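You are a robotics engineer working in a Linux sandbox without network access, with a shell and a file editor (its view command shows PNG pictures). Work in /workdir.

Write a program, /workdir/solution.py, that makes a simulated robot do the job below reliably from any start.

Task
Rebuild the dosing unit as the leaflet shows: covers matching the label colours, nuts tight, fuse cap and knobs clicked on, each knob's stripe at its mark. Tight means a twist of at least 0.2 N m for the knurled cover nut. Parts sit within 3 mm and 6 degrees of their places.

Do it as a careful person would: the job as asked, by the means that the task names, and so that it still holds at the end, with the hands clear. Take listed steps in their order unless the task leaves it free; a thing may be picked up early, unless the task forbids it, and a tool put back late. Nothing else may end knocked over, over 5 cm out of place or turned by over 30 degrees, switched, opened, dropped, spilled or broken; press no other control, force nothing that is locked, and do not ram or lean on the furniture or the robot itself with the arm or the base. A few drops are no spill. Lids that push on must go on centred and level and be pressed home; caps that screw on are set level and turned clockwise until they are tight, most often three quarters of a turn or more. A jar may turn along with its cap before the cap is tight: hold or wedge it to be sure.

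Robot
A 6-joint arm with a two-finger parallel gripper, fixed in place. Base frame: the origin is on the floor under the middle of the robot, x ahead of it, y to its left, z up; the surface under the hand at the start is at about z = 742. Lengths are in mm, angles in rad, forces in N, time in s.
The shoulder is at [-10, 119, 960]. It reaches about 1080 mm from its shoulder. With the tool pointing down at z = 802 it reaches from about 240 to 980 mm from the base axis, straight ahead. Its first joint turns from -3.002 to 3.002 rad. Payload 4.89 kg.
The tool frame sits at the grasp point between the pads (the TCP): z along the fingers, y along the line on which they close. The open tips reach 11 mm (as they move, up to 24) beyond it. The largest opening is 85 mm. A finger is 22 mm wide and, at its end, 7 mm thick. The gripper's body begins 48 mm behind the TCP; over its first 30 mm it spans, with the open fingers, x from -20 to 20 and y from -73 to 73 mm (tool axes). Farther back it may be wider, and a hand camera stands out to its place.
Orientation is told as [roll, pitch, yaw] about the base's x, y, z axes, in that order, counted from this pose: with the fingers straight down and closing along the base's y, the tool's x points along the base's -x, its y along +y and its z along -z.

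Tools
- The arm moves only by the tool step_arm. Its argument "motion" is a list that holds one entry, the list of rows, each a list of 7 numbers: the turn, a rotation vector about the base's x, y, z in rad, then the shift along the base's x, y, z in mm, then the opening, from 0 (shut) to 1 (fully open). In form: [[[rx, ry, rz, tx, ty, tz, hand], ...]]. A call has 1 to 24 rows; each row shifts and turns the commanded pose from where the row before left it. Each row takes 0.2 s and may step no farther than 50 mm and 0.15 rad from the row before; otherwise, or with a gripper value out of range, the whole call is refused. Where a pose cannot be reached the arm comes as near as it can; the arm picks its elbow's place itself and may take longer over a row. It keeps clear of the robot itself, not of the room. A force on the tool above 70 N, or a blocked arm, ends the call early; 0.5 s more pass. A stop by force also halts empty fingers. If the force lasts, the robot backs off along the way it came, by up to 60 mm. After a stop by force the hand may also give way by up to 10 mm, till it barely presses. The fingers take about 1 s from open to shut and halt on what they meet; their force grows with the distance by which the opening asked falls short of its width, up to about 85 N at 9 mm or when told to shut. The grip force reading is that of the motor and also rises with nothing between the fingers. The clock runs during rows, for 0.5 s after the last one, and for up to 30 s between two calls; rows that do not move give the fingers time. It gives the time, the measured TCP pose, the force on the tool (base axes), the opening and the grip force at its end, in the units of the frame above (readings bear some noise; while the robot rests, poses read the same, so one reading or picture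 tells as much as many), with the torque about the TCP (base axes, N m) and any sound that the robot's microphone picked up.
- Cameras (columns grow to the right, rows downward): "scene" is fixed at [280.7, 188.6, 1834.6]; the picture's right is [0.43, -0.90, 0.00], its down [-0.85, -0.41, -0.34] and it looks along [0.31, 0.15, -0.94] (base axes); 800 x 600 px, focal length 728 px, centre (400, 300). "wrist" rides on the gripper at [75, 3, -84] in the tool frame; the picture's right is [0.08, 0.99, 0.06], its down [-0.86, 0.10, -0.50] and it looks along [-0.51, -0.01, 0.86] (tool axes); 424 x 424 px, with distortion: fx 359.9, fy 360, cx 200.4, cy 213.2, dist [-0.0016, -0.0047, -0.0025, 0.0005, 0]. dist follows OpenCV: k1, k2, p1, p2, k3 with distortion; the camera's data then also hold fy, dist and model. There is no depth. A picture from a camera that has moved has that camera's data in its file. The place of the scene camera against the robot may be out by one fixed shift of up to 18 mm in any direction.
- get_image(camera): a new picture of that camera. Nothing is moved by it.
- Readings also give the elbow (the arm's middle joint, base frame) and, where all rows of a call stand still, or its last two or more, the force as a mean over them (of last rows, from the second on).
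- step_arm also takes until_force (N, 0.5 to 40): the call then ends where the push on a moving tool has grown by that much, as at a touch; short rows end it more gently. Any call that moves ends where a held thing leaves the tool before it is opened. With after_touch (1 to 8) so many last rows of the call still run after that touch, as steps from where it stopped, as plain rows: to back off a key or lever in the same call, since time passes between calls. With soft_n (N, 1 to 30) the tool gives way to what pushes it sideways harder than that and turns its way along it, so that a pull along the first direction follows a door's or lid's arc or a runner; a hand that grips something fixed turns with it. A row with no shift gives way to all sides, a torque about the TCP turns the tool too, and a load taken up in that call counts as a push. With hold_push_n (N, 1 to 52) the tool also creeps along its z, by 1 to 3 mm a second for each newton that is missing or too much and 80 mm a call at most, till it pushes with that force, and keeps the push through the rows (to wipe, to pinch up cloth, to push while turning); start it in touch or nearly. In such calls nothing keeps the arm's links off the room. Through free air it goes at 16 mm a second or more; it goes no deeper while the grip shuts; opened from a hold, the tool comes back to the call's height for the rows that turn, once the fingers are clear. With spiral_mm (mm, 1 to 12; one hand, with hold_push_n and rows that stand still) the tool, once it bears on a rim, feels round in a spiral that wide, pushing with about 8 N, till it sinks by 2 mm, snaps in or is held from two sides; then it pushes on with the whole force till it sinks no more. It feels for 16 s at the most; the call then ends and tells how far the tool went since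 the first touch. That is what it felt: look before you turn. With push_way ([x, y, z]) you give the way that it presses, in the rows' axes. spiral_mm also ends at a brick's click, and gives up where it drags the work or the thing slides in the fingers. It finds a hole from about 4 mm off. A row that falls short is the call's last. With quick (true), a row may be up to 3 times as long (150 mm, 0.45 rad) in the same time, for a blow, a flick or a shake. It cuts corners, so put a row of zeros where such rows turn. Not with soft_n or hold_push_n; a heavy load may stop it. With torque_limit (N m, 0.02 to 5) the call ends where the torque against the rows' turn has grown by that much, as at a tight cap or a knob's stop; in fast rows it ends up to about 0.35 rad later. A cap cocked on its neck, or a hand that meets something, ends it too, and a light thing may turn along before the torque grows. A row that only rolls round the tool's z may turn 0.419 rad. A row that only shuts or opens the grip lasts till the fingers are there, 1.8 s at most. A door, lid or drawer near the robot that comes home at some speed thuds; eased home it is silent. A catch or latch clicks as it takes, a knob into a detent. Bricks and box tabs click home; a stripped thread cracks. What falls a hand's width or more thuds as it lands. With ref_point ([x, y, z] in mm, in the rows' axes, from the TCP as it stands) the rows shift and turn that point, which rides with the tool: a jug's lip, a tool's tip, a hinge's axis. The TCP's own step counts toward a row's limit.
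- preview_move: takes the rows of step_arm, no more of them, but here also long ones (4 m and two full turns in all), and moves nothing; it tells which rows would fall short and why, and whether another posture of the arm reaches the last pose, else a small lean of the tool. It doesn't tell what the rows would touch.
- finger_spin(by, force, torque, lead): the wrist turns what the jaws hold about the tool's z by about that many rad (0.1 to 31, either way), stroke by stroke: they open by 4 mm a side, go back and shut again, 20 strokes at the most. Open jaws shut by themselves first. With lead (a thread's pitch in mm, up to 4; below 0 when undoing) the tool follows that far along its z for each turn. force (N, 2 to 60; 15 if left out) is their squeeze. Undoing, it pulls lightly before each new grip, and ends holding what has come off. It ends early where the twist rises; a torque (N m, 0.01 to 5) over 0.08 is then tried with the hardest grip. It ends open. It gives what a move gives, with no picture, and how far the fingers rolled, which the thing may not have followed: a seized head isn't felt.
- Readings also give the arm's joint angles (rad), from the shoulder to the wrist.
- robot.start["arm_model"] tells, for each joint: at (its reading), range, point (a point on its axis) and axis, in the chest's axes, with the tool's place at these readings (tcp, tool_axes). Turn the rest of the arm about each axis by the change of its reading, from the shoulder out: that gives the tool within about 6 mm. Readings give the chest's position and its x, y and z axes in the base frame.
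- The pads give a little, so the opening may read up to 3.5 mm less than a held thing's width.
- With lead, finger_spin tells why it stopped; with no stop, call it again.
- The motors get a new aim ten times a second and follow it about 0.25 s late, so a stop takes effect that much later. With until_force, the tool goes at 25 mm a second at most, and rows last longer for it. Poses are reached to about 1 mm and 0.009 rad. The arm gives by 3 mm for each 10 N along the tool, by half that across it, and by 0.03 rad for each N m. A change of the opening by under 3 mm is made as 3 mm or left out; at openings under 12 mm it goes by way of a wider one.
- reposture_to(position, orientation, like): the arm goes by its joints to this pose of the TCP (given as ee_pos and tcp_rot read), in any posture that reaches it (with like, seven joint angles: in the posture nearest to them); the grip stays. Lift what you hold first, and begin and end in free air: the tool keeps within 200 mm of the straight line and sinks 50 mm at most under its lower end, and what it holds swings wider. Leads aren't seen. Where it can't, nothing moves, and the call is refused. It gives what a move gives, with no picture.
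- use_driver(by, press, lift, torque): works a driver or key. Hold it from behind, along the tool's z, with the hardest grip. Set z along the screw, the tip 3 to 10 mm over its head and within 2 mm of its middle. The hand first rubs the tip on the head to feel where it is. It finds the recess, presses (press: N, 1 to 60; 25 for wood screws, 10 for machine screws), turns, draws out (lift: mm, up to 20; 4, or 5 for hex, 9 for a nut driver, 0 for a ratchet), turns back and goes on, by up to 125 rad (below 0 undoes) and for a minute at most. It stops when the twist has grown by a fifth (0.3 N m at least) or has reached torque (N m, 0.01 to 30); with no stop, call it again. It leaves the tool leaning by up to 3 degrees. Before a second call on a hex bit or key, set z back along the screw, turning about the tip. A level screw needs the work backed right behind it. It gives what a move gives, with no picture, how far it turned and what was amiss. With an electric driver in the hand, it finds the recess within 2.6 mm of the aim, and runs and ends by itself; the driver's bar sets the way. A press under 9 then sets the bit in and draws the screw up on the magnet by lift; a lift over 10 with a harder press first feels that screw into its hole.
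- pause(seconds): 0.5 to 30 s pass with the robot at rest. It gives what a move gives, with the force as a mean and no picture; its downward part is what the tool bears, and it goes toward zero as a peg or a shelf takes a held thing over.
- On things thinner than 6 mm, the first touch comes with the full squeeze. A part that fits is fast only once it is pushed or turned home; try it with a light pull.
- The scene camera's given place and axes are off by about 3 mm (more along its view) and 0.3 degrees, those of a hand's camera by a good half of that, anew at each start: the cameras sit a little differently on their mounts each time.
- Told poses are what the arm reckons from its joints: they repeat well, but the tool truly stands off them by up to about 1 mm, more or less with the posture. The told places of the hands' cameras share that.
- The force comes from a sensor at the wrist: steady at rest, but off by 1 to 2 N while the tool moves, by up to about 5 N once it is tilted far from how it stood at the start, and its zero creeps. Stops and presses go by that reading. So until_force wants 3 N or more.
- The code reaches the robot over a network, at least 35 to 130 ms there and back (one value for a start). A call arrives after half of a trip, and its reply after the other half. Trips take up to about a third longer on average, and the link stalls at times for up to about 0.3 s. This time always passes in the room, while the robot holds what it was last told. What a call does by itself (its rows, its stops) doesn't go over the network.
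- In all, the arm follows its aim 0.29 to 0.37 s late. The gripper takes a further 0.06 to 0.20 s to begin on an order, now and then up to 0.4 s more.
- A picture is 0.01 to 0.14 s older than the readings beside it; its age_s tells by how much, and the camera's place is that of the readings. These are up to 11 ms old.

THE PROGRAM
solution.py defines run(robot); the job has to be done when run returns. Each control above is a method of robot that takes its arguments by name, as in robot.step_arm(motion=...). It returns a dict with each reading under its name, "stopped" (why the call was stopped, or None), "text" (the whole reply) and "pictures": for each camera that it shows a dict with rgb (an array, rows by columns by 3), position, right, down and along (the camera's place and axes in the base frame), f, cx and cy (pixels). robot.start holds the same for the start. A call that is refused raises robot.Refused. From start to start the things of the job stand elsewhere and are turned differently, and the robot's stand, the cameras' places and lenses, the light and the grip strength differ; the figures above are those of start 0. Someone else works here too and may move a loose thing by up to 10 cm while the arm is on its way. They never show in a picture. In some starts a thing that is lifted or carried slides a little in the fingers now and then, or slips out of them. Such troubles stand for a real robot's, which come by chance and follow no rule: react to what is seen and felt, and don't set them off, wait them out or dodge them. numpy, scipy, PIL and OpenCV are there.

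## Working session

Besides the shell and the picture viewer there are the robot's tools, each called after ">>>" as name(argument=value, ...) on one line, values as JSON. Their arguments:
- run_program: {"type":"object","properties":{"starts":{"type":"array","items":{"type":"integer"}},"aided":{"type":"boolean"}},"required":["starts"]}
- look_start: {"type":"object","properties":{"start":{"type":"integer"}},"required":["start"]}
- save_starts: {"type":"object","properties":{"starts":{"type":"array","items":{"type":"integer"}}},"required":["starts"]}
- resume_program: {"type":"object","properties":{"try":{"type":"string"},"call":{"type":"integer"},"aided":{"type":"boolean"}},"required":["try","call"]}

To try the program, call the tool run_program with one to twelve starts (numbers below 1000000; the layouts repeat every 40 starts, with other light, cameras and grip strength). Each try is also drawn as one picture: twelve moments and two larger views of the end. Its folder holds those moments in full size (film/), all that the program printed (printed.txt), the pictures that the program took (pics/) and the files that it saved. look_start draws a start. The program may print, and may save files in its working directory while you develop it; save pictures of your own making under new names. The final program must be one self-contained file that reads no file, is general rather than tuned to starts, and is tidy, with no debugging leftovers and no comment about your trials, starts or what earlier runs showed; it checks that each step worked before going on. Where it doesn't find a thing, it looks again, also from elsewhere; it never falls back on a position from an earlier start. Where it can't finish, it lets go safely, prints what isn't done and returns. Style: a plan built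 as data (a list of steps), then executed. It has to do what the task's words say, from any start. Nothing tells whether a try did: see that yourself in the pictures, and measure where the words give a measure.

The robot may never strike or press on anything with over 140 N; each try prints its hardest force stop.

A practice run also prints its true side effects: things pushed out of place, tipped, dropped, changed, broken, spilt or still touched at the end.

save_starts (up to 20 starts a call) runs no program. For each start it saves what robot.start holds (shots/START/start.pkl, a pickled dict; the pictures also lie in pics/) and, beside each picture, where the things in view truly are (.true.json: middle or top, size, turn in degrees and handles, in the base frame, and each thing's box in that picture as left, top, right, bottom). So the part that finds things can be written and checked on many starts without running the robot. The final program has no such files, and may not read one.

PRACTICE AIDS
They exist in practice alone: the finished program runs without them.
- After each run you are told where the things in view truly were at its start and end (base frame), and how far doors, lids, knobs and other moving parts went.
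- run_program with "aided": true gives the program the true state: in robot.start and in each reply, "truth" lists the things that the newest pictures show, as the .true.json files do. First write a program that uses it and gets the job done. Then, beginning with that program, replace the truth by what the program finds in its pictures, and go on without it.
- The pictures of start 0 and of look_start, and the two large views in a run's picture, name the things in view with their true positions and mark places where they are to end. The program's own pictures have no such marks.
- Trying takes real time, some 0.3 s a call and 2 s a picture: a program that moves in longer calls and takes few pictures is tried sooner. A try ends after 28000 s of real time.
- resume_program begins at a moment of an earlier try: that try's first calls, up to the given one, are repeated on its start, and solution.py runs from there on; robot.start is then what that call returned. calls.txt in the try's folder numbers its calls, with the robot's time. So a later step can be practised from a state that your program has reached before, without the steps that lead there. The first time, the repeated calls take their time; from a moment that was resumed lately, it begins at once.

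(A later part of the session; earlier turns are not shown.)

View /workdir/v/a.png

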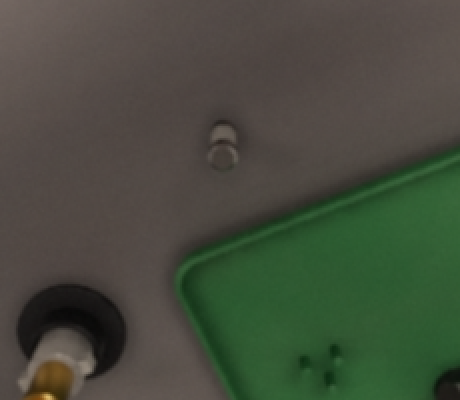

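```bash
cd /workdir && cat build.sh && wc -l src/*.py && cat src/00_head.py src/10_shapes.py src/20_view.py
```

```text
#!/bin/bash
# build.sh [extra files...]: join src/*.py and the extras into solution.py; with no extras, lines marked DEV are dropped
cd /workdir; python3 - "$@" <<'PY'
import glob, sys
s='\n\n\n'.join(open(f).read().strip('\n') for f in sorted(glob.glob('src/*.py'))+sys.argv[1:])+'\n'
if len(sys.argv)==1: s=''.join(l for l in s.splitlines(True) if '# DEV' not in l)
open('solution.py','w').write(s)
PY
python3 -m py_compile solution.py
   91 src/00_head.py
  204 src/10_shapes.py
  270 src/20_view.py
  156 src/25_detect.py
  188 src/30_arm.py
   60 src/35_relief.py
  276 src/40_cell.py
  452 src/50_work.py
   75 src/60_plan.py
 1772 total
"""Rebuild the dosing unit: tubes, hubs, covers, nuts, fuse, fuse cap and knobs.

Things are found by fitting the outlines of simple solid models to the hand camera's
pictures. Lengths are in mm, angles in rad; model lengths are nominal and are multiplied
by the scale that is measured on the unit.
"""
from copy import copy
from dataclasses import dataclass, replace
from functools import cached_property, lru_cache
from itertools import permutations, product

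import cv2
import numpy as np
from scipy import ndimage
from scipy.linalg import block_diag
from scipy.spatial.transform import Rotation

# ------------------------------------------------------------------------------ geometry

UP = np.array([0.0, 0.0, 1.0])
FINGERS_DOWN = np.diag([-1.0, 1.0, -1.0])


def turn(vector):
    return cv2.Rodrigues(np.asarray(vector, float))[0]


def turn_vector(matrix):
    return Rotation.from_matrix(matrix).as_rotvec()


def yawed(angle):
    return turn(UP * angle)


def wrap(angle, period=2 * np.pi):
    return (angle + period / 2) % period - period / 2


def heading(angle):
    return np.array([np.cos(angle), np.sin(angle), 0.0])


def bearing(vector):
    return np.arctan2(vector[1], vector[0])


def norm(vectors):
    return np.linalg.norm(vectors, axis=-1)


def unit_vector(vectors):
    return vectors / np.maximum(norm(vectors), 1e-9)[..., None]


def at_height(point, z):
    return np.array([point[0], point[1], z], float)


class Pose:
    """A rigid transform; `a @ b` chains two of them and `a(points)` applies one."""

    def __init__(self, p=(0, 0, 0), R=np.eye(3)):
        self.p, self.R = np.array(p, float), np.array(R, float)

    def __call__(self, points):
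        return np.asarray(points, float) @ self.R.T + self.p

    def __matmul__(self, other):
        return Pose(self(other.p), self.R @ other.R)

    def inverse(self):
        return Pose(-self.p @ self.R, self.R.T)

    def shifted(self, offset):
        return Pose(self.p + offset, self.R)

    def raised_to(self, z):
        return Pose(at_height(self.p, z), self.R)

    def nudged(self, step):
        """Shift by step[:3] and turn by step[3:6], both in the outer frame's axes."""
        return Pose(self.p + step[:3], turn(step[3:6]) @ self.R)

    @property
    def yaw(self):
        return bearing(self.R[:, 0])

    @property
    def tilt(self):
        return np.arccos(np.clip(self.R[2, 2], -1, 1))
# -------------------------------------------------------------------------------- models

# Nominal colours. They only tell which way the colour steps across an edge; zero stands
# for a surface that may look lighter or darker than what is beside it.
PAINTS = {
    "unknown": (0, 0, 0), "steel": (0, 0, 0), "chrome": (0, 0, 0), "face": (0, 0, 0),
    "tray": (45, 120, 65), "deck": (205, 205, 205), "white": (200, 200, 200),
    "dark": (50, 50, 55), "hole": (5, 5, 5), "grey": (115, 120, 125),
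    "cream": (215, 195, 160), "orange": (220, 122, 45), "red": (190, 60, 45),
    "blue": (55, 100, 180), "yellow": (220, 188, 45), "label": (150, 110, 80),
}
PAINT_NAMES = list(PAINTS)
PAINT_COLOURS = np.array(list(PAINTS.values()), float)


def disc(radius, z, x=0.0, y=0.0, corners=32):
    a = np.arange(corners) * 2 * np.pi / corners
    return np.c_[x + radius * np.cos(a), y + radius * np.sin(a), np.full(corners, z)]


def cylinder(radius, z0, z1, x=0.0, y=0.0, corners=32):
    return np.vstack([disc(radius, z0, x, y, corners), disc(radius, z1, x, y, corners)])


def prism(corners, z0, z1):
    return np.array([[x, y, z] for x, y in corners for z in (z0, z1)], float)


def box(x0, x1, y0, y1, z0, z1):
    return prism([(x0, y0), (x1, y0), (x1, y1), (x0, y1)], z0, z1)


class Shape:
    """A thing as a list of convex solids, each (corner points, paint)."""

    def __init__(self, solids):
        self.solids = solids
        self.points = np.vstack([points for points, _ in solids])
        self.starts = np.cumsum([0] + [len(points) for points, _ in solids])
        self.paints = np.array([PAINT_NAMES.index(paint) for _, paint in solids])
        self.middles = np.array([points.mean(0) for points, _ in solids])
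        self.bases = np.array([points[:, 2].min() for points, _ in solids]).round(1)
        self.thick = np.array([np.ptp(points[:, 2]) > 0 for points, _ in solids])


# The unit's frame lies in the middle of its deck, with y from the labels to the pumps.
DECK_HEIGHT = 60.0
BAYS = (-96.0, 0.0, 96.0)
PUMP_Y, KNOB_Y, LABEL_Y = 30.0, -58.0, -80.5
HOLDER_X = 48.0
STUD_RADIUS, STUD_ANGLE = 46.0, np.radians(-30)
TRAY_FLOOR, TRAY_RIM = 4.0, 14.0
BRIDGE_LENGTH = 65.4
HOUSING = np.vstack([box(x, x + 50, -91, 91, -DECK_HEIGHT, 0) for x in range(-150, 150, 50)])
UNIT_BULK = np.vstack([HOUSING, box(-145, 145, -72, 70, 0, 40)])


def stud_place(bay, side):
    return (np.array([bay, PUMP_Y, 0]) + side * STUD_RADIUS * heading(STUD_ANGLE))[:2]


def u_path(radius, leg_end, pieces):
    """Corners (x, y, outward direction) of a U whose bend lies around the origin."""
    bend = [(radius * np.cos(a), radius * np.sin(a), a) for a in np.linspace(0, np.pi, pieces + 1)]
    return [(radius, leg_end, 0.0), *bend, (-radius, leg_end, np.pi)]


def unit_shape():
    solids = [(cylinder(13.9, 0, 13.6, HOLDER_X, KNOB_Y), "dark"),
              (cylinder(9.9, 13.6, 23, HOLDER_X, KNOB_Y), "dark")]
    for bay in BAYS:
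        outer, inner = ([(bay + x, PUMP_Y + y) for x, y, _ in u_path(radius, -42.1, 8)]
                        for radius in (35.9, 31.25))
        solids += [(prism(outer[i:i + 2] + inner[i:i + 2], 0, 15.6), "dark") for i in range(10)]
        solids += [(box(bay - 29.6, bay + 29.6, -29.5, -26, 0, 8.5), "dark"),
                   (box(bay - 1.1, bay + 1.1, -44, -34, 0, 0), "dark"),
                   (box(bay - 31.95, bay + 31.95, LABEL_Y - 6.45, LABEL_Y + 6.45, 0, 0), "label")]
        for side in (-1, 1):
            solids += [(cylinder(7.9, 0, 15.8, *stud_place(bay, side)), "dark"),
                       (cylinder(3, 21.5, 31, *stud_place(bay, side), 12), "steel")]
    return Shape(solids)


def tube_shape():
    a = np.arange(12) * np.pi / 6
    rings = [[x, y, 5] + 5 * (np.outer(np.cos(a), heading(out)) + np.outer(np.sin(a), UP))
             for x, y, out in u_path(25.1, -43.5, 6)]
    return Shape([(np.vstack(rings[i:i + 2]), "cream") for i in range(8)]
                 + [(box(-32.7, 32.7, -54.9, -43.5, z, 23.3), "white") for z in (0, 11)]
                 + [(disc(3.1, 23.5, x, -49.2, 12), "dark") for x in (-25, 25)])


def hub_shape():
    rollers = [(cylinder(5.4, 1.3, 13, x, y, 16), "white") for x, y, _ in disc(14, 0, corners=4)]
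    return Shape([*rollers, (box(-5, 5, -5, 5, 1.3, 13), "orange"), (cylinder(19, 13, 15), "orange"),
                  (cylinder(5.8, 15, 26), "orange"), (disc(4.9, 27), "face")])


def cover_shape(colour):
    solids = [(cylinder(36.6, 0, 4.7, corners=48), colour), (box(-46, 46, -8, 8, 0, 4.7), colour),
              (cylinder(12, 5, 21), colour), (disc(11.8, 20.8), "face")]
    for x in (-STUD_RADIUS, STUD_RADIUS):
        solids += [(cylinder(9.5, 0, 4.7, x), colour), (disc(3.4, 4.7, x, 0, 12), "face")]
    return Shape(solids)


def nut_shape():
    return Shape([(cylinder(11, 0.4, 13), "chrome"),
                  *((disc(10.9, z), "steel") for z in (0.2, 13.2)),
                  *((disc(3.2, z, corners=16), "hole") for z in (0.1, 13.3))])


def knob_shape():
    return Shape([(cylinder(11.95, 0.3, 16.4), "dark"), (disc(3.2, 0.1, corners=16), "hole"),
                  (box(-1.4, 1.4, 0, 11.3, 16.8, 16.8), "white")])


def cap_shape():
    return Shape([(cylinder(13.9, 0.3, 27.8), "grey"), (disc(10.8, 0.1), "hole"),
                  *((disc(13.8, z), "steel") for z in (0.2, 27.9))])


def fuse_shape():
    return Shape([(cylinder(5.15, 0.5, 9, corners=16), "chrome"),
                  (cylinder(5, 9, 29, corners=16), "white"),
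                  (cylinder(5.15, 29, 37.3, corners=16), "chrome"),
                  (disc(5, 37.5, corners=16), "steel")])


@dataclass(frozen=True, eq=False)
class Kind:
    name: str
    shape: Shape
    level: float                # height of the edges by which it is searched for
    fold: int = 0               # turns about its axis that look alike; 0 for a round thing
    radius: float = 0.0
    height: float = 0.0
    hold: tuple = (0, 0, 0)     # the point midway between the finger tips
    width: float = 0.0          # between the pads
    threshold: float = 0.6      # the score from which a match is believed
    tilts: tuple = ()           # of its axis, in degrees, when it has toppled over
    reversible: bool = False    # whether either end may be up


UNIT = Kind("dosing unit", unit_shape(), 8, fold=1)
TUBE = Kind("tube", tube_shape(), 5, 1, 55, 23.5, (0, -49.2, 11), 11.5, 0.6, (190,))
HUB = Kind("hub", hub_shape(), 14, 4, 19.5, 26.5, (0, 0, 16.3), 12, 0.45, (73, 100, 140))
COVERS = {colour: Kind(f"{colour} cover", cover_shape(colour), 3, 2, 55.5, 21.5, (0, 0, 7.5), 24,
                       0.45, (147, 180)) for colour in ("red", "blue", "yellow")}
NUT = Kind("nut", nut_shape(), 13.2, 0, 11, 13.5, (0, 0, 1.3), 22, 0.6, (90,), True)
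FUSE = Kind("fuse", fuse_shape(), 37.5, 0, 5.2, 37.5, (0, 0, 26), 10.3, 0.65, (90,), True)
CAP = Kind("fuse cap", cap_shape(), 27.9, 0, 14, 28.8, (0, 0, 12), 28, 0.5, (90, 180))
KNOB = Kind("knob", knob_shape(), 16.4, 1, 12, 16.7, (0, 0, 2.5), 24, 0.6, (90, 180))


@dataclass(eq=False)
class Thing:
    kind: Kind
    pose: Pose
    scale: float = 1.0
    ground: str = "unknown"     # the paint that lies behind it
    score: float = 0.0          # share of its outline that the pictures confirm
    shape: Shape = None

    def __post_init__(self):
        self.shape = self.shape or self.kind.shape

    def at(self, points):
        return self.pose(np.multiply(points, self.scale))

    @property
    def corners(self):
        return self.at(self.shape.points)

    @property
    def upright(self):
        return self.pose.tilt < 0.7

    @property
    def margin(self):
        """Above zero, the match is believed. A toppled part shows fewer clear edges."""
        return self.score - (self.kind.threshold if self.upright or self.kind is FUSE else 0.48)

    @property
    def middle(self):
        return self.at([0, 0, self.kind.level if self.upright else self.kind.height / 2])

    @property
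    def foot(self):
        return at_height(self.middle, self.corners[:, 2].min())

    def moved(self, shift=(0, 0, 0), yaw=0.0):
        """The thing turned about its middle and then shifted."""
        change = Pose(self.middle + shift, yawed(yaw)) @ Pose(-self.middle)
        return replace(self, pose=change @ self.pose)

    def solids(self):
        return [self.at(points) for points, _ in self.shape.solids]

    def overlaps(self, other):
        """Whether, seen from above, one of the two lies largely within the other."""
        a, b = (cv2.convexHull(np.float32(thing.corners[:, :2])) for thing in (self, other))
        shared = cv2.intersectConvexConvex(a, b)[0]
        return shared > 0.35 * min(cv2.contourArea(a), cv2.contourArea(b))
# ------------------------------------------------------------------------------ pictures

def tip_reach(width):
    """How far the finger tips reach beyond the TCP at this opening."""
    return np.sqrt(57.5 ** 2 - (width / 2 - 5.5) ** 2) - 33.0


def hand_boxes(width):
    """The gripper as boxes in the tool frame."""
    tip, half = tip_reach(width), width / 2
    finger = [box(-11, 11, half, half + 7.5, tip - 38, tip),
              box(-7.5, 7.5, half + 7, half + 14.5, tip - 38, tip - 8),
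              box(-14, 14, half + 1, half + 33, tip - 60, tip - 39),
              box(-19.5, 19.5, half + 1, half + 16, tip - 75, tip - 41),
              box(-14, 14, half + 1, min(half + 46, 74), tip - 78, tip - 58)]
    return finger + [part * [1, -1, 1] for part in finger] + [box(-20, 20, -73, 73, -90, -50),
                                                              box(-40, 40, -45, 45, -240, -70)]


def camera_pose(picture):
    axes = np.column_stack([picture["right"], picture["down"], picture["along"]])
    return Pose(picture["position"], Rotation.from_matrix(axes).as_matrix())


def sample(image, pixels, mode=cv2.INTER_LINEAR):
    """The image's values at an (a, b, 2) array of pixel places; zero outside it."""
    return cv2.remap(image, pixels.astype(np.float32), None, mode)


def fill_hull(image, pixels, value):
    hull = cv2.convexHull(np.round(np.clip(pixels, -4e3, 4e3) * 16).astype(np.int32))
    cv2.fillConvexPoly(image, hull, value, cv2.LINE_8, 4)


class View:
    """An undistorted picture, its camera's pose and a mask of the pixels that show the room."""

    def __init__(self, picture, camera, tool=None, width=None):
        self.camera, self.tool = camera, tool
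        self.focal = np.array([picture["f"], picture.get("fy", picture["f"])])
        self.centre = np.array([picture["cx"], picture["cy"]])
        self.rgb = np.asarray(picture["rgb"], np.float32)
        self.free = np.ones(self.rgb.shape[:2], np.uint8)
        if "dist" in picture:
            K = np.array([[self.focal[0], 0, self.centre[0]], [0, self.focal[1], self.centre[1]],
                          [0, 0, 1]])
            grid = cv2.initUndistortRectifyMap(K, np.asarray(picture["dist"], float), None, K,
                                               self.free.shape[::-1], cv2.CV_32FC2)[0]
            self.rgb = sample(self.rgb, grid, cv2.INTER_CUBIC)
            self.free = sample(self.free, grid, cv2.INTER_NEAREST)
        if tool is not None:
            for points in hand_boxes(width):
                fill_hull(self.free, self.project(tool(points)), 0)
        self.free = cv2.erode(self.free, np.ones((7, 7), np.uint8), borderValue=0)
        self.rgb = cv2.GaussianBlur(self.rgb, (0, 0), 0.6)
        self.slope = norm(np.dstack(np.gradient(cv2.GaussianBlur(self.rgb, (0, 0), 0.8), axis=(0, 1))))

    def project(self, points, camera=None):
        camera = camera or self.camera
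        local = (points - camera.p) @ camera.R
        return local[..., :2] / np.maximum(local[..., 2:], 5.0) * self.focal + self.centre

    def cast(self, pixels, z):
        """Where the rays through these pixels meet the level plane at height z."""
        flat = (np.asarray(pixels, float) - self.centre) / self.focal
        rays = flat @ self.camera.R[:, :2].T + self.camera.R[:, 2]
        return self.camera.p + rays * (z - self.camera.p[2]) / rays[..., 2:]

    def distance(self, z):
        return norm(self.cast(self.centre, z) - self.camera.p)

    def shows(self, points):
        pixels = self.project(np.atleast_2d(points))[None]
        return sample(self.free, pixels, cv2.INTER_NEAREST)[0] > 0

    def without(self, points):
        """A copy in which what these points enclose is masked out."""
        view = copy(self)
        view.free = self.free.copy()
        points = points[(points - self.camera.p) @ self.camera.R[:, 2] > 20]
        if len(points):
            fill_hull(view.free, self.project(points), 0)
        return view

    def colours(self, points):
        return sample(self.rgb, self.project(np.atleast_2d(points))[None])[0]


# ------------------------------------------------------------------------- outline fitting

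@dataclass
class Outline:
    """Sample points on the visible edges of a shape in one view."""
    ends: np.ndarray        # the two model corners between which each sample lies
    share: np.ndarray       # how far along from the first to the second
    normals: np.ndarray     # outward, in the picture
    lengths: np.ndarray     # px of edge that each sample counts for
    inner: np.ndarray       # paint on either side
    outer: np.ndarray

    def points(self, shape):
        a, b = shape.points[self.ends[:, 0]], shape.points[self.ends[:, 1]]
        return a + (b - a) * self.share[:, None]


def trace(view, thing):
    """Draw the thing back to front and return its visible edges between different paints."""
    shape = thing.shape
    pixels = view.project(thing.at(shape.points))
    eye = thing.pose.inverse()(view.camera.p) / thing.scale
    nearness = -norm(shape.middles[:, :2] - eye[:2])
    order = np.lexsort((nearness, shape.thick, -abs(shape.bases - eye[2])))
    layers = np.zeros(np.multiply(view.free.shape, 3), np.uint8)
    ends, ranks = [], []
    for rank, index in enumerate(order, 1):
        first, last = shape.starts[index:index + 2]
        fill_hull(layers, pixels[first:last] * 3, rank)
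        hull = first + cv2.convexHull(np.float32(pixels[first:last]), returnPoints=False)[:, 0]
        ends.append(np.c_[hull, np.roll(hull, -1)])
        ranks.append(np.full(len(hull), rank))
    ends, ranks = np.vstack(ends), np.concatenate(ranks)
    spans = pixels[ends[:, 1]] - pixels[ends[:, 0]]
    counts = np.clip(np.ceil(norm(spans) / 4), 1, 80).astype(int)
    edge = np.repeat(np.arange(len(ends)), counts)
    share = (np.arange(len(edge)) - (np.cumsum(counts) - counts)[edge] + 0.5) / counts[edge]
    places = pixels[ends[edge, 0]] + spans[edge] * share[:, None]
    normals = unit_vector(spans[edge][:, ::-1] * [1, -1])
    sides = places[:, None] + normals[:, None] * np.array([-0.8, 1.2])[:, None]
    seen = sample(layers, sides * 3, cv2.INTER_NEAREST)
    paint = np.r_[PAINT_NAMES.index(thing.ground), shape.paints[order]]
    own, outer = paint[ranks[edge]], paint[seen[:, 1]]
    keep = ((paint[seen[:, 0]] == own) & (outer != own) & (seen[:, 1] < ranks[edge])
            & sample(view.free, sides, cv2.INTER_NEAREST).all(1))
    mirrored = (own == PAINT_NAMES.index("chrome")) & (seen[:, 1] == 0)
    lengths = (norm(spans) / counts)[edge] * np.where(mirrored, 0.3, 1.0)
    return Outline(*(x[keep] for x in (ends[edge], share, normals, lengths, own, outer)))


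def find_edges(view, outline, places, span):
    """Search along each normal; return the offset (px) and the strength of the best edge."""
    steps = np.arange(-span - 1.0, span + 1.01, 0.5)
    line = places[:, None] + outline.normals[:, None] * steps[:, None]
    along = outline.normals[:, None, ::-1] * [1, -1]
    profile = sum(sample(view.rgb, line + along * k) for k in (-1.2, 0, 1.2)) / 3
    fall = profile[:, :-2] - profile[:, 2:]
    inner, outer = PAINT_COLOURS[outline.inner], PAINT_COLOURS[outline.outer]
    known = inner.any(1) & outer.any(1) & (norm(inner - outer) > 60)
    response = np.where(known[:, None], np.einsum("nkc,nc->nk", fall, unit_vector(inner - outer)),
                        norm(fall))
    before, here, after = response[:, :-2], response[:, 1:-1], response[:, 2:]
    peak = (here >= before) & (here > after) & (here > 0)
    peak &= sample(view.free, line[:, 2:-2], cv2.INTER_NEAREST) > 0
    best = np.argmax(peak * here * np.exp(-0.5 * (steps[2:-2] / span) ** 2), axis=1)
    a, b, c, found = (x[np.arange(len(best)), best] for x in (before, here, after, peak))
    between = 0.25 * (a - c) / np.minimum(a - 2 * b + c, -1e-6)
    return steps[2:-2][best] + between * found, b * found


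def freedom(shift=(0, 0, 0), spin=(0, 0, 0), scale=0.0, mount=0.0, frame=np.eye(3)):
    """How far a fit may move a thing along a frame's axes, resize it and correct the camera's mount."""
    sizes = np.r_[shift, spin, scale, mount * np.array([3, 3, 3, 0.005, 0.005, 0.005])]
    return (sizes[:, None] * block_diag(frame.T, frame.T, np.eye(7)))[sizes > 0]


ON_FLOOR = freedom((8, 8, 0), (0, 0, 0.2))
ANY_POSE = freedom((8, 8, 8), (0.2, 0.2, 0.2))
WIDE = (8, 6, 4, 3, 2, 1.5)


def adjusted(thing, step):
    """The thing and the mount correction that a vector like those of freedom() stands for."""
    moved = replace(thing, pose=thing.pose.nudged(step), scale=thing.scale + step[6])
    return moved, Pose().nudged(step[7:])


def fit(views, thing, axes=ON_FLOOR, spans=(4, 3, 2, 1.5)):
    """Pull the thing's outline onto the pictures' edges, searching ever less far (px).

    Returns the fitted thing and the correction of the camera's mount.
    """
    x = np.zeros(len(axes))
    score = 0.0
    for span in spans:
        current, mount = adjusted(thing, x @ axes)
        matches, strengths, lengths = [], [], []
        for view in views:
            outline = trace(view, current)
            if len(outline.share):
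                points = outline.points(thing.shape)
                places = view.project(current.at(points), view.camera @ mount)
                offsets, strength = find_edges(view, outline, places, span)
                matches.append((view, points, outline.normals,
                                places + outline.normals * offsets[:, None]))
                strengths.append(strength)
                lengths.append(outline.lengths)
        if not matches:
            return replace(thing, score=0.0), Pose()

        def misses(x):
            moved, mount = adjusted(thing, x @ axes)
            return np.concatenate([
                ((view.project(moved.at(points), view.camera @ mount) - edges) * normals).sum(1)
                for view, points, normals, edges in matches])

        strengths, lengths = np.concatenate(strengths), np.concatenate(lengths)
        miss = misses(x)
        slopes = np.array([(misses(x + step) - miss) / 1e-3 for step in np.eye(len(x)) * 1e-3])
        for _ in range(4 if len(x) else 0):
            weights = lengths * np.minimum(strengths / 15, 1) / (1 + (miss * 3 / span) ** 2) ** 2
            step = -np.linalg.solve(slopes * weights @ slopes.T + 2 * np.eye(len(x)),
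                                    slopes * weights @ miss + 2 * x)
            x, miss = x + step, miss + step @ slopes
        hits = np.clip(strengths / 4 - 0.5, 0, 1) * np.exp(-0.5 * (miss / 0.8) ** 2)
        score = hits @ lengths / lengths.sum()
    fitted, mount = adjusted(thing, x @ axes)
    return replace(fitted, score=score), mount


def edge_field(view, grid):
    """Edge directions on a grid of room points, as doubled angles of length up to 1."""
    pixels = view.project(grid)
    stride = np.median(norm(pixels[1:] - pixels[:-1]))
    rgb = sample(cv2.GaussianBlur(view.rgb, (0, 0), max(0.6 * stride, 0.5)), pixels)
    gy, gx = np.gradient(rgb, axis=(0, 1))
    xx, yy, xy = (gx * gx).sum(2), (gy * gy).sum(2), (gx * gy).sum(2)
    gain = sample(view.free, pixels, cv2.INTER_NEAREST) / (xx + yy + 25)
    return (xx - yy) * gain, 2 * xy * gain


def search(view, thing, reach, cell, yaws=(0.0,), count=1):
    """Slide the thing's outline over a square around it; return the best matches."""
    middle = thing.middle
    size = int(norm((thing.corners - middle)[:, :2]).max() / cell) + 4
    ticks = np.arange(-int(reach / cell) - size, int(reach / cell) + size + 1) * cell
    grid = middle + np.dstack([*np.meshgrid(ticks, ticks), np.zeros((len(ticks),) * 2)])
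    fields = edge_field(view, grid)
    depth = 1.5 * cell * norm(view.camera.p - middle) / reach
    best, best_yaw = np.zeros(grid.shape[:2]), np.zeros(grid.shape[:2])
    for yaw in yaws:
        turned = thing.moved(yaw=yaw)
        outline = trace(view, turned)
        if len(outline.share) < 8:
            continue
        points = turned.at(outline.points(thing.shape))
        places = view.project(points)
        flat = view.cast(places, middle[2])
        along = view.cast(places + outline.normals[:, ::-1] * [1, -1], middle[2]) - flat
        angles = 2 * np.arctan2(along[:, 0], -along[:, 1])
        weights = outline.lengths * np.exp(-((points[:, 2] - middle[2]) / depth) ** 2) + 1e-9
        cells = np.clip(np.round((flat - middle) / cell).astype(int) + size, 0, 2 * size)
        match = 0.0
        for values, wanted in zip(fields, (np.cos(angles), np.sin(angles))):
            kernel = np.zeros((2 * size + 1,) * 2, np.float32)
            np.add.at(kernel, (cells[:, 1], cells[:, 0]), wanted * weights / weights.sum())
            match = match + cv2.filter2D(values, -1, kernel, borderType=cv2.BORDER_CONSTANT)
        best_yaw[match > best] = yaw
        best = np.maximum(best, match)
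    best, best_yaw, grid = (x[size:-size, size:-size] for x in (best, best_yaw, grid))
    peaks = np.argwhere((best == ndimage.maximum_filter(best, size // 2 * 2 + 1)) & (best > 0.25))
    peaks = sorted(map(tuple, peaks), key=lambda peak: -best[peak])[:count]
    return [replace(thing.moved(grid[peak] - middle, best_yaw[peak]), score=best[peak])
            for peak in peaks]


def best_of(things):
    return max(things, key=lambda thing: thing.score, default=None)


def all_turns(fold, step):
    return np.arange(0, 2 * np.pi / fold - 1e-6, np.radians(step)) if fold else np.zeros(1)
```

```bash
cd /workdir && cat src/25_detect.py src/30_arm.py
```

```text
# ------------------------------------------------------------------------ telling things apart

def greenness(rgb):
    return (rgb[..., 1] - np.maximum(rgb[..., 0], 0.9 * rgb[..., 2])) / (rgb[..., 1] + 10)


def large_patches(mask):
    """The (column, row) places of each patch of the mask that is not far smaller than the largest."""
    labels, _ = ndimage.label(mask)
    sizes = np.bincount(labels[mask], minlength=1)
    return [np.argwhere(labels == index)[:, ::-1] for index in np.flatnonzero(sizes > sizes.max() / 5)]


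def hue_and_saturation(rgb):
    hsv = cv2.cvtColor(np.float32(np.maximum(rgb, 0) + 20)[None], cv2.COLOR_RGB2HSV)[0]
    return hsv[:, 0], hsv[:, 1]


def may_be(rgb, paints):
    """Whether each colour can show that paint, allowing for a camera's colour cast."""
    hue, saturation = hue_and_saturation(rgb)
    own_hue, own_saturation = hue_and_saturation(PAINT_COLOURS[paints])
    return np.where(own_saturation > 0.4,
                    (saturation > 0.3) & (abs(wrap(hue - own_hue, 360)) < 19),
                    (saturation < 0.4) & (greenness(rgb) < 0.25))


def beside_edges(view, thing):
    """The thing's outline, with the colours just inside and just outside of it."""
    outline = trace(view, thing)
    if len(outline.share) < 8:
        return None
    places = view.project(thing.at(outline.points(thing.shape)))
    return outline, *sample(view.rgb, np.stack([places + k * outline.normals for k in (-2, 3)]))


def on_tray(view, thing):
    sides = beside_edges(view, replace(thing, ground="unknown"))
    return bool(sides) and np.mean(greenness(sides[2][sides[0].outer == 0]) > 0.2) > 0.5


def colour_score(view, thing):
    """Share of the outline along which the thing has the tint that it should have."""
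    sides = beside_edges(view, thing)
    if not sides:
        return 0.0
    outline, inside, _ = sides
    any_tint = ("chrome", "face", "hole", "steel")[:4 - thing.upright]
    weights = outline.lengths * ~np.isin(outline.inner, list(map(PAINT_NAMES.index, any_tint)))
    return 1 - weights @ ~may_be(inside, outline.inner) / (weights.sum() + 1e-6)


def in_view(view, thing):
    return view.shows(thing.at(thing.shape.points)).mean()


def plainness(view, thing):
    """Share of the thing's silhouette that has a plain floor around it."""
    outline = trace(view, replace(thing, ground="unknown"))
    rim = outline.outer == 0
    if rim.sum() < 8:
        return 0.0
    places = view.project(thing.at(outline.points(thing.shape)))[rim]
    band = places[:, None] + outline.normals[rim, None] * np.arange(5, 11)[:, None]
    return outline.lengths[rim] @ (sample(view.slope, band).max(1) < 12) / outline.lengths[rim].sum()


def rated(view, thing):
    doubt = min(colour_score(view, thing) / 0.75, 1.0) * min(0.5 + 0.7 * plainness(view, thing), 1.0)
    return replace(thing, score=thing.score * doubt)


def resting(kind, point, scale, tilt=0):
    """The part at rest on a level floor, with its axis tilted by so many degrees."""
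    if not tilt:
        return Thing(kind, Pose(point), scale)
    spin = yawed(np.pi / 4 if kind is HUB else 0)
    part = Thing(kind, Pose(R=turn([np.radians(tilt), 0, 0]) @ spin), scale)
    return part.moved(point - part.foot)


def odd_spots(view, count=12):
    """The pixels around which the colour differs most from that of the wider surroundings."""
    floor = cv2.medianBlur(np.uint8(np.clip(view.rgb, 0, 255)), 71)
    difference = cv2.erode(np.float32(norm(view.rgb - floor) * view.free), np.ones((5, 5)))
    oddness = cv2.GaussianBlur(np.minimum(difference, 60), (0, 0), 7)
    peaks = np.argwhere((oddness == ndimage.maximum_filter(oddness, 41)) & (oddness > 5))
    return peaks[np.argsort(-oddness[tuple(peaks.T)])[:count], ::-1]


def matches(view, kind, tilt, table, scale):
    """Places on the table or in a tray at which the picture's edges suit such a part."""
    floor = table + TRAY_FLOOR / 2
    pattern = resting(kind, view.cast(view.centre + [0, 20], floor), scale, tilt)
    cell, step = (2.0, 8) if kind.radius > 30 else (1.0, 15)
    yaws = all_turns(1 + kind.reversible if tilt % 180 else kind.fold, step)
    if tilt and kind is not FUSE:
        # The outline of a bulky toppled part changes too much to be slid over the whole picture.
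        found = [match for spot in view.cast(odd_spots(view), pattern.middle[2])
                 for some in np.array_split(yaws, 4)
                 for match in search(view, pattern.moved(spot - pattern.middle), kind.radius, cell, some)]
    else:
        found = search(view, pattern, 0.65 * norm(view.camera.p - pattern.foot), cell, yaws, 12)
        found = [match for match in found if match.score > 0.4]
    for match in found:
        tray = on_tray(view, match)
        level = match.middle[2] + TRAY_FLOOR * (0.5 if tray else -0.5)
        match = match.moved(view.cast(view.project(match.middle), level) - match.middle)
        match.ground = "tray" if tray else "unknown"
        if kind in COVERS.values():
            match = max((replace(match, kind=cover, shape=None) for cover in COVERS.values()),
                        key=lambda cover: colour_score(view, cover))
        if colour_score(view, match) > 0.3 and in_view(view, match) > 0.7:
            yield match


def spot_parts(view, table, scale, stray=None):
    """All the parts that the picture seems to show; one of the stray kind may lie in any way."""
    ways = [(kind, 0) for kind in (TUBE, HUB, COVERS["red"], NUT, FUSE, CAP, KNOB)]
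    ways += [(kind, tilt) for kind in {FUSE, stray or FUSE} for tilt in kind.tilts]
    for kind, tilt in ways:
        for match in matches(view, kind, tilt, table, scale):
            best = fit([view], match)[0]
            may_lean = match.kind is stray and kind.radius > 15
            for axes in (ON_FLOOR, ANY_POSE, ANY_POSE)[:1 + 2 * may_lean]:
                if best.score < 0.65:
                    match = fit([view], match, axes, WIDE)[0]
                    best = best_of([best, match])
            yield rated(view, best)


def likeliest_pose(views, guesses):
    """Fit each guess to all the views, and return the one with the most confirmed outline."""
    def support(part, doubt):
        return (part.score - doubt) * sum(trace(view, part).lengths.sum() for view in views)

    guesses += [guess.moved(yaw=np.pi) for guess in guesses if not guess.upright]
    fits = [(fit(views, guess, axes, WIDE)[0], doubt)
            for guess in guesses for axes, doubt in ((ON_FLOOR, 0.3), (ANY_POSE, 0.38))]
    part = max(fits, key=lambda pair: support(*pair))[0]
    return best_of(rated(view, part) for view in views)


def with_rollers_found(views, hub):
    """The upright hub, turned so that its rollers lie on edges, however faint."""
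    def support(view, turned):
        outline = trace(view, turned)
        places = view.project(turned.at(outline.points(turned.shape)))
        offsets, strengths = find_edges(view, outline, places, 2)
        weights = outline.lengths * (outline.inner == PAINT_NAMES.index("white"))
        hits = np.minimum(strengths / 6, 1) * np.exp(-0.5 * offsets ** 2)
        return weights @ hits / (weights.sum() + 10)

    hubs = [hub.moved(yaw=yaw - np.pi / 4) for yaw in all_turns(HUB.fold, 2)]
    merits = [sum(support(view, turned) for view in views) for turned in hubs]
    return hubs[np.argmax(ndimage.gaussian_filter1d(merits, 1, mode="wrap"))]
# ----------------------------------------------------------------------------------- arm

FULLY_OPEN = 85.0
MOST_LEAN = 1.1
CAMERA_BOX = box(40, 100, -25, 25, -125, -70)


class Setback(Exception):
    """An attempt at a step did not work out."""


def tool_pose(position, yaw, lean=(0, 0, 0)):
    return Pose(position, turn(lean) @ yawed(yaw) @ FINGERS_DOWN)


def yaw_and_lean(tool):
    axis = np.cross(-UP, tool.R[:, 2])
    lean = unit_vector(axis) * np.arctan2(norm(axis), -tool.R[2, 2])
    return bearing(-(turn(-lean) @ tool.R)[:, 0]), lean


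def slant(tool):
    return np.pi - tool.tilt


class Arm:
    """Absolute moves on top of step_arm, the arm's reach, and the hand camera."""

    def __init__(self, robot):
        self.robot, self.reading = robot, robot.start
        self.opening, self.sounds = min(self.width, FULLY_OPEN), ""
        self.told_mount = self.pose.inverse() @ camera_pose(robot.start["pictures"]["wrist"])
        self.mount = self.told_mount
        self.held = None        # the part between the fingers, posed in the tool frame
        model = robot.start["arm_model"]
        joints, axes = np.array(model["point"]), np.array(model["axis"])
        self.origin = joints[0] + robot.start["chest position"]
        self.length = sum(norm(np.cross(joints[i + 1] - joints[i], axes[1])) for i in (2, 3))
        self.side_offset = (joints[5] - joints[0]) @ axes[1]
        self.wrist_link = abs((joints[6] - joints[5]) @ axes[5])
        self.hand_length = (model["tcp"] - joints[5]) @ axes[6]
        self.roll_limit = model["range"][6][1] - 0.06

    @property
    def pose(self):
        axes = Rotation.from_euler("xyz", self.reading["tcp_rot"]).as_matrix()
        return Pose(self.reading["ee_pos"], axes @ FINGERS_DOWN)

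    @property
    def width(self):
        return self.reading["width"]

    @property
    def tips(self):
        return self.pose([0, 0, tip_reach(self.width)])

    @property
    def force(self):
        return np.array(self.reading.get("mean force", self.reading["contact_force"]))

    @property
    def load(self):
        """The held part, posed in the room."""
        return replace(self.held, pose=self.pose @ self.held.pose)

    def carrying_to(self, goal):
        """The tool's pose at which the held part has this pose."""
        return goal @ self.held.pose.inverse()

    def azimuth(self, point):
        """The first joint's angle that brings the wrist over this point."""
        offset = (point - self.origin)[:2]
        return bearing(offset) - np.arcsin(min(self.side_offset / norm(offset), 1.0))

    def wrist(self, tool):
        """The middle of the last wrist joint, and the directions of the two links before it."""
        middle = tool([0, 0, -self.hand_length])
        across = heading(self.azimuth(middle) + np.pi / 2)
        return middle, unit_vector(np.cross(tool.R[:, 2], across)), across

    def roll(self, tool):
        """The last joint's angle."""
        link = self.wrist(tool)[1]
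        return np.arctan2(link @ tool.R[:, 1], -link @ tool.R[:, 0])

    def shortfall(self, tool):
        """The level shift that would bring the pose within reach."""
        middle, link, across = self.wrist(tool)
        offset = middle - self.origin
        stretch = norm(offset - self.side_offset * across - self.wrist_link * link)
        # Close by and far round to either side, the elbow meets the robot's stand.
        direction = np.clip(bearing(offset), -1.3, 2.1)
        nearest = np.interp(direction, (0.5, 0.9, 1.6, 2.1), (295, 425, 425, 510))
        radius = max(norm(offset[:2]) + min(self.length - 5 - stretch, 0), nearest)
        return radius * heading(direction) - at_height(offset, 0)

    def reaches(self, tool):
        return (norm(self.shortfall(tool)) < 1 and abs(self.roll(tool)) < self.roll_limit
                and slant(tool) < MOST_LEAN)

    def within_reach(self, tool):
        for _ in range(30):
            shift = self.shortfall(tool)
            if norm(shift) < 1:
                break
            tool = tool.shifted(shift)
        return tool

    def bulk(self, tool):
        """Points on the gripper's body, the camera and the underside of the wrist."""
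        middle, link, across = self.wrist(tool)
        joints = middle - np.cumsum([0 * UP, self.wrist_link * link, self.side_offset * across], 0)
        return np.vstack([tool(np.vstack([CAMERA_BOX, *hand_boxes(0)[-2:]])),
                          *(joint + disc(40, -48, corners=8) for joint in joints)])

    def between(self, start, goal, pace):
        """One pose for each row from start to goal, never rolling past the last joint's stop."""
        ends = []
        for tool in (start, goal):
            yaw, lean = yaw_and_lean(tool)
            unwound = self.azimuth(self.wrist(tool)[0]) - self.roll(tool)
            ends.append(np.r_[tool.p, unwound + wrap(yaw - unwound), lean])
        change = ends[1] - ends[0]
        count = int(max(norm(change[:3]) / pace, (abs(change[3]) + norm(change[4:])) / 0.14)) + 1
        return [tool_pose(row[:3], row[3], row[4:]) for row in np.linspace(*ends, count + 1)[1:]]

    def call(self, control, **arguments):
        try:
            self.reading = control(**arguments)
        except self.robot.Refused as refusal:
            raise Setback(f"a move was refused ({refusal})") from refusal
        self.sounds += str(self.reading.get("heard", ""))

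    def move(self, *goals, pace=47.0, opening=None, rest=0, **options):
        """Go through the poses at `pace` mm a row. Returns False if the move was cut short."""
        if opening is not None:
            self.opening = float(np.clip(opening, 0, FULLY_OPEN))
        path = [self.pose]
        for goal in goals:
            path += self.between(path[-1], goal, pace)
        path += [path[-1]] * rest
        for first in range(0, len(path) - 1, 24):
            leg = path[first:first + 25]
            rows = [np.r_[turn_vector(b.R @ a.R.T), b.p - a.p, self.opening / FULLY_OPEN]
                    .round(6).tolist() for a, b in zip(leg, leg[1:])]
            self.call(self.robot.step_arm, motion=[rows], **options)
            if self.reading["stopped"] or "out of reach" in self.reading["text"]:
                return False
        return True

    def shift(self, *offsets, **options):
        """A move without any turn, which is the most exact kind."""
        return self.move(*map(self.pose.shifted, offsets), **options)

    def ease_off(self):
        """Take back a downward push, so that the hand does not lunge when it opens."""
        for _ in range(4):
            if self.force[2] > 4:
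                self.shift(UP * 0.36 * self.force[2], pace=5, rest=2)

    def travel(self, *goals, **options):
        """A move through free air."""
        if not self.move(*goals, **options):
            raise Setback(f"the arm was stopped ({self.reading['stopped'] or 'out of reach'})")

    def grip(self, opening):
        self.move(opening=opening, rest=1)

    def spin(self, **options):
        """Turn what is between the fingers; return why that ended early, if it did."""
        self.call(self.robot.finger_spin, **options)
        self.opening = self.width
        return self.reading["stopped"] or ""

    def picture(self):
        picture = self.robot.get_image(camera="wrist")["pictures"]["wrist"]
        return dict(picture, width=self.width)

    def view(self, picture=None):
        picture = picture or self.picture()
        tool = camera_pose(picture) @ self.told_mount.inverse()
        return View(picture, tool @ self.mount, tool, picture["width"])

    def past_load(self, view):
        """The view with the held part masked out."""
        for points in self.load.solids() if self.held else ():
            view = view.without(points)
        return view
```

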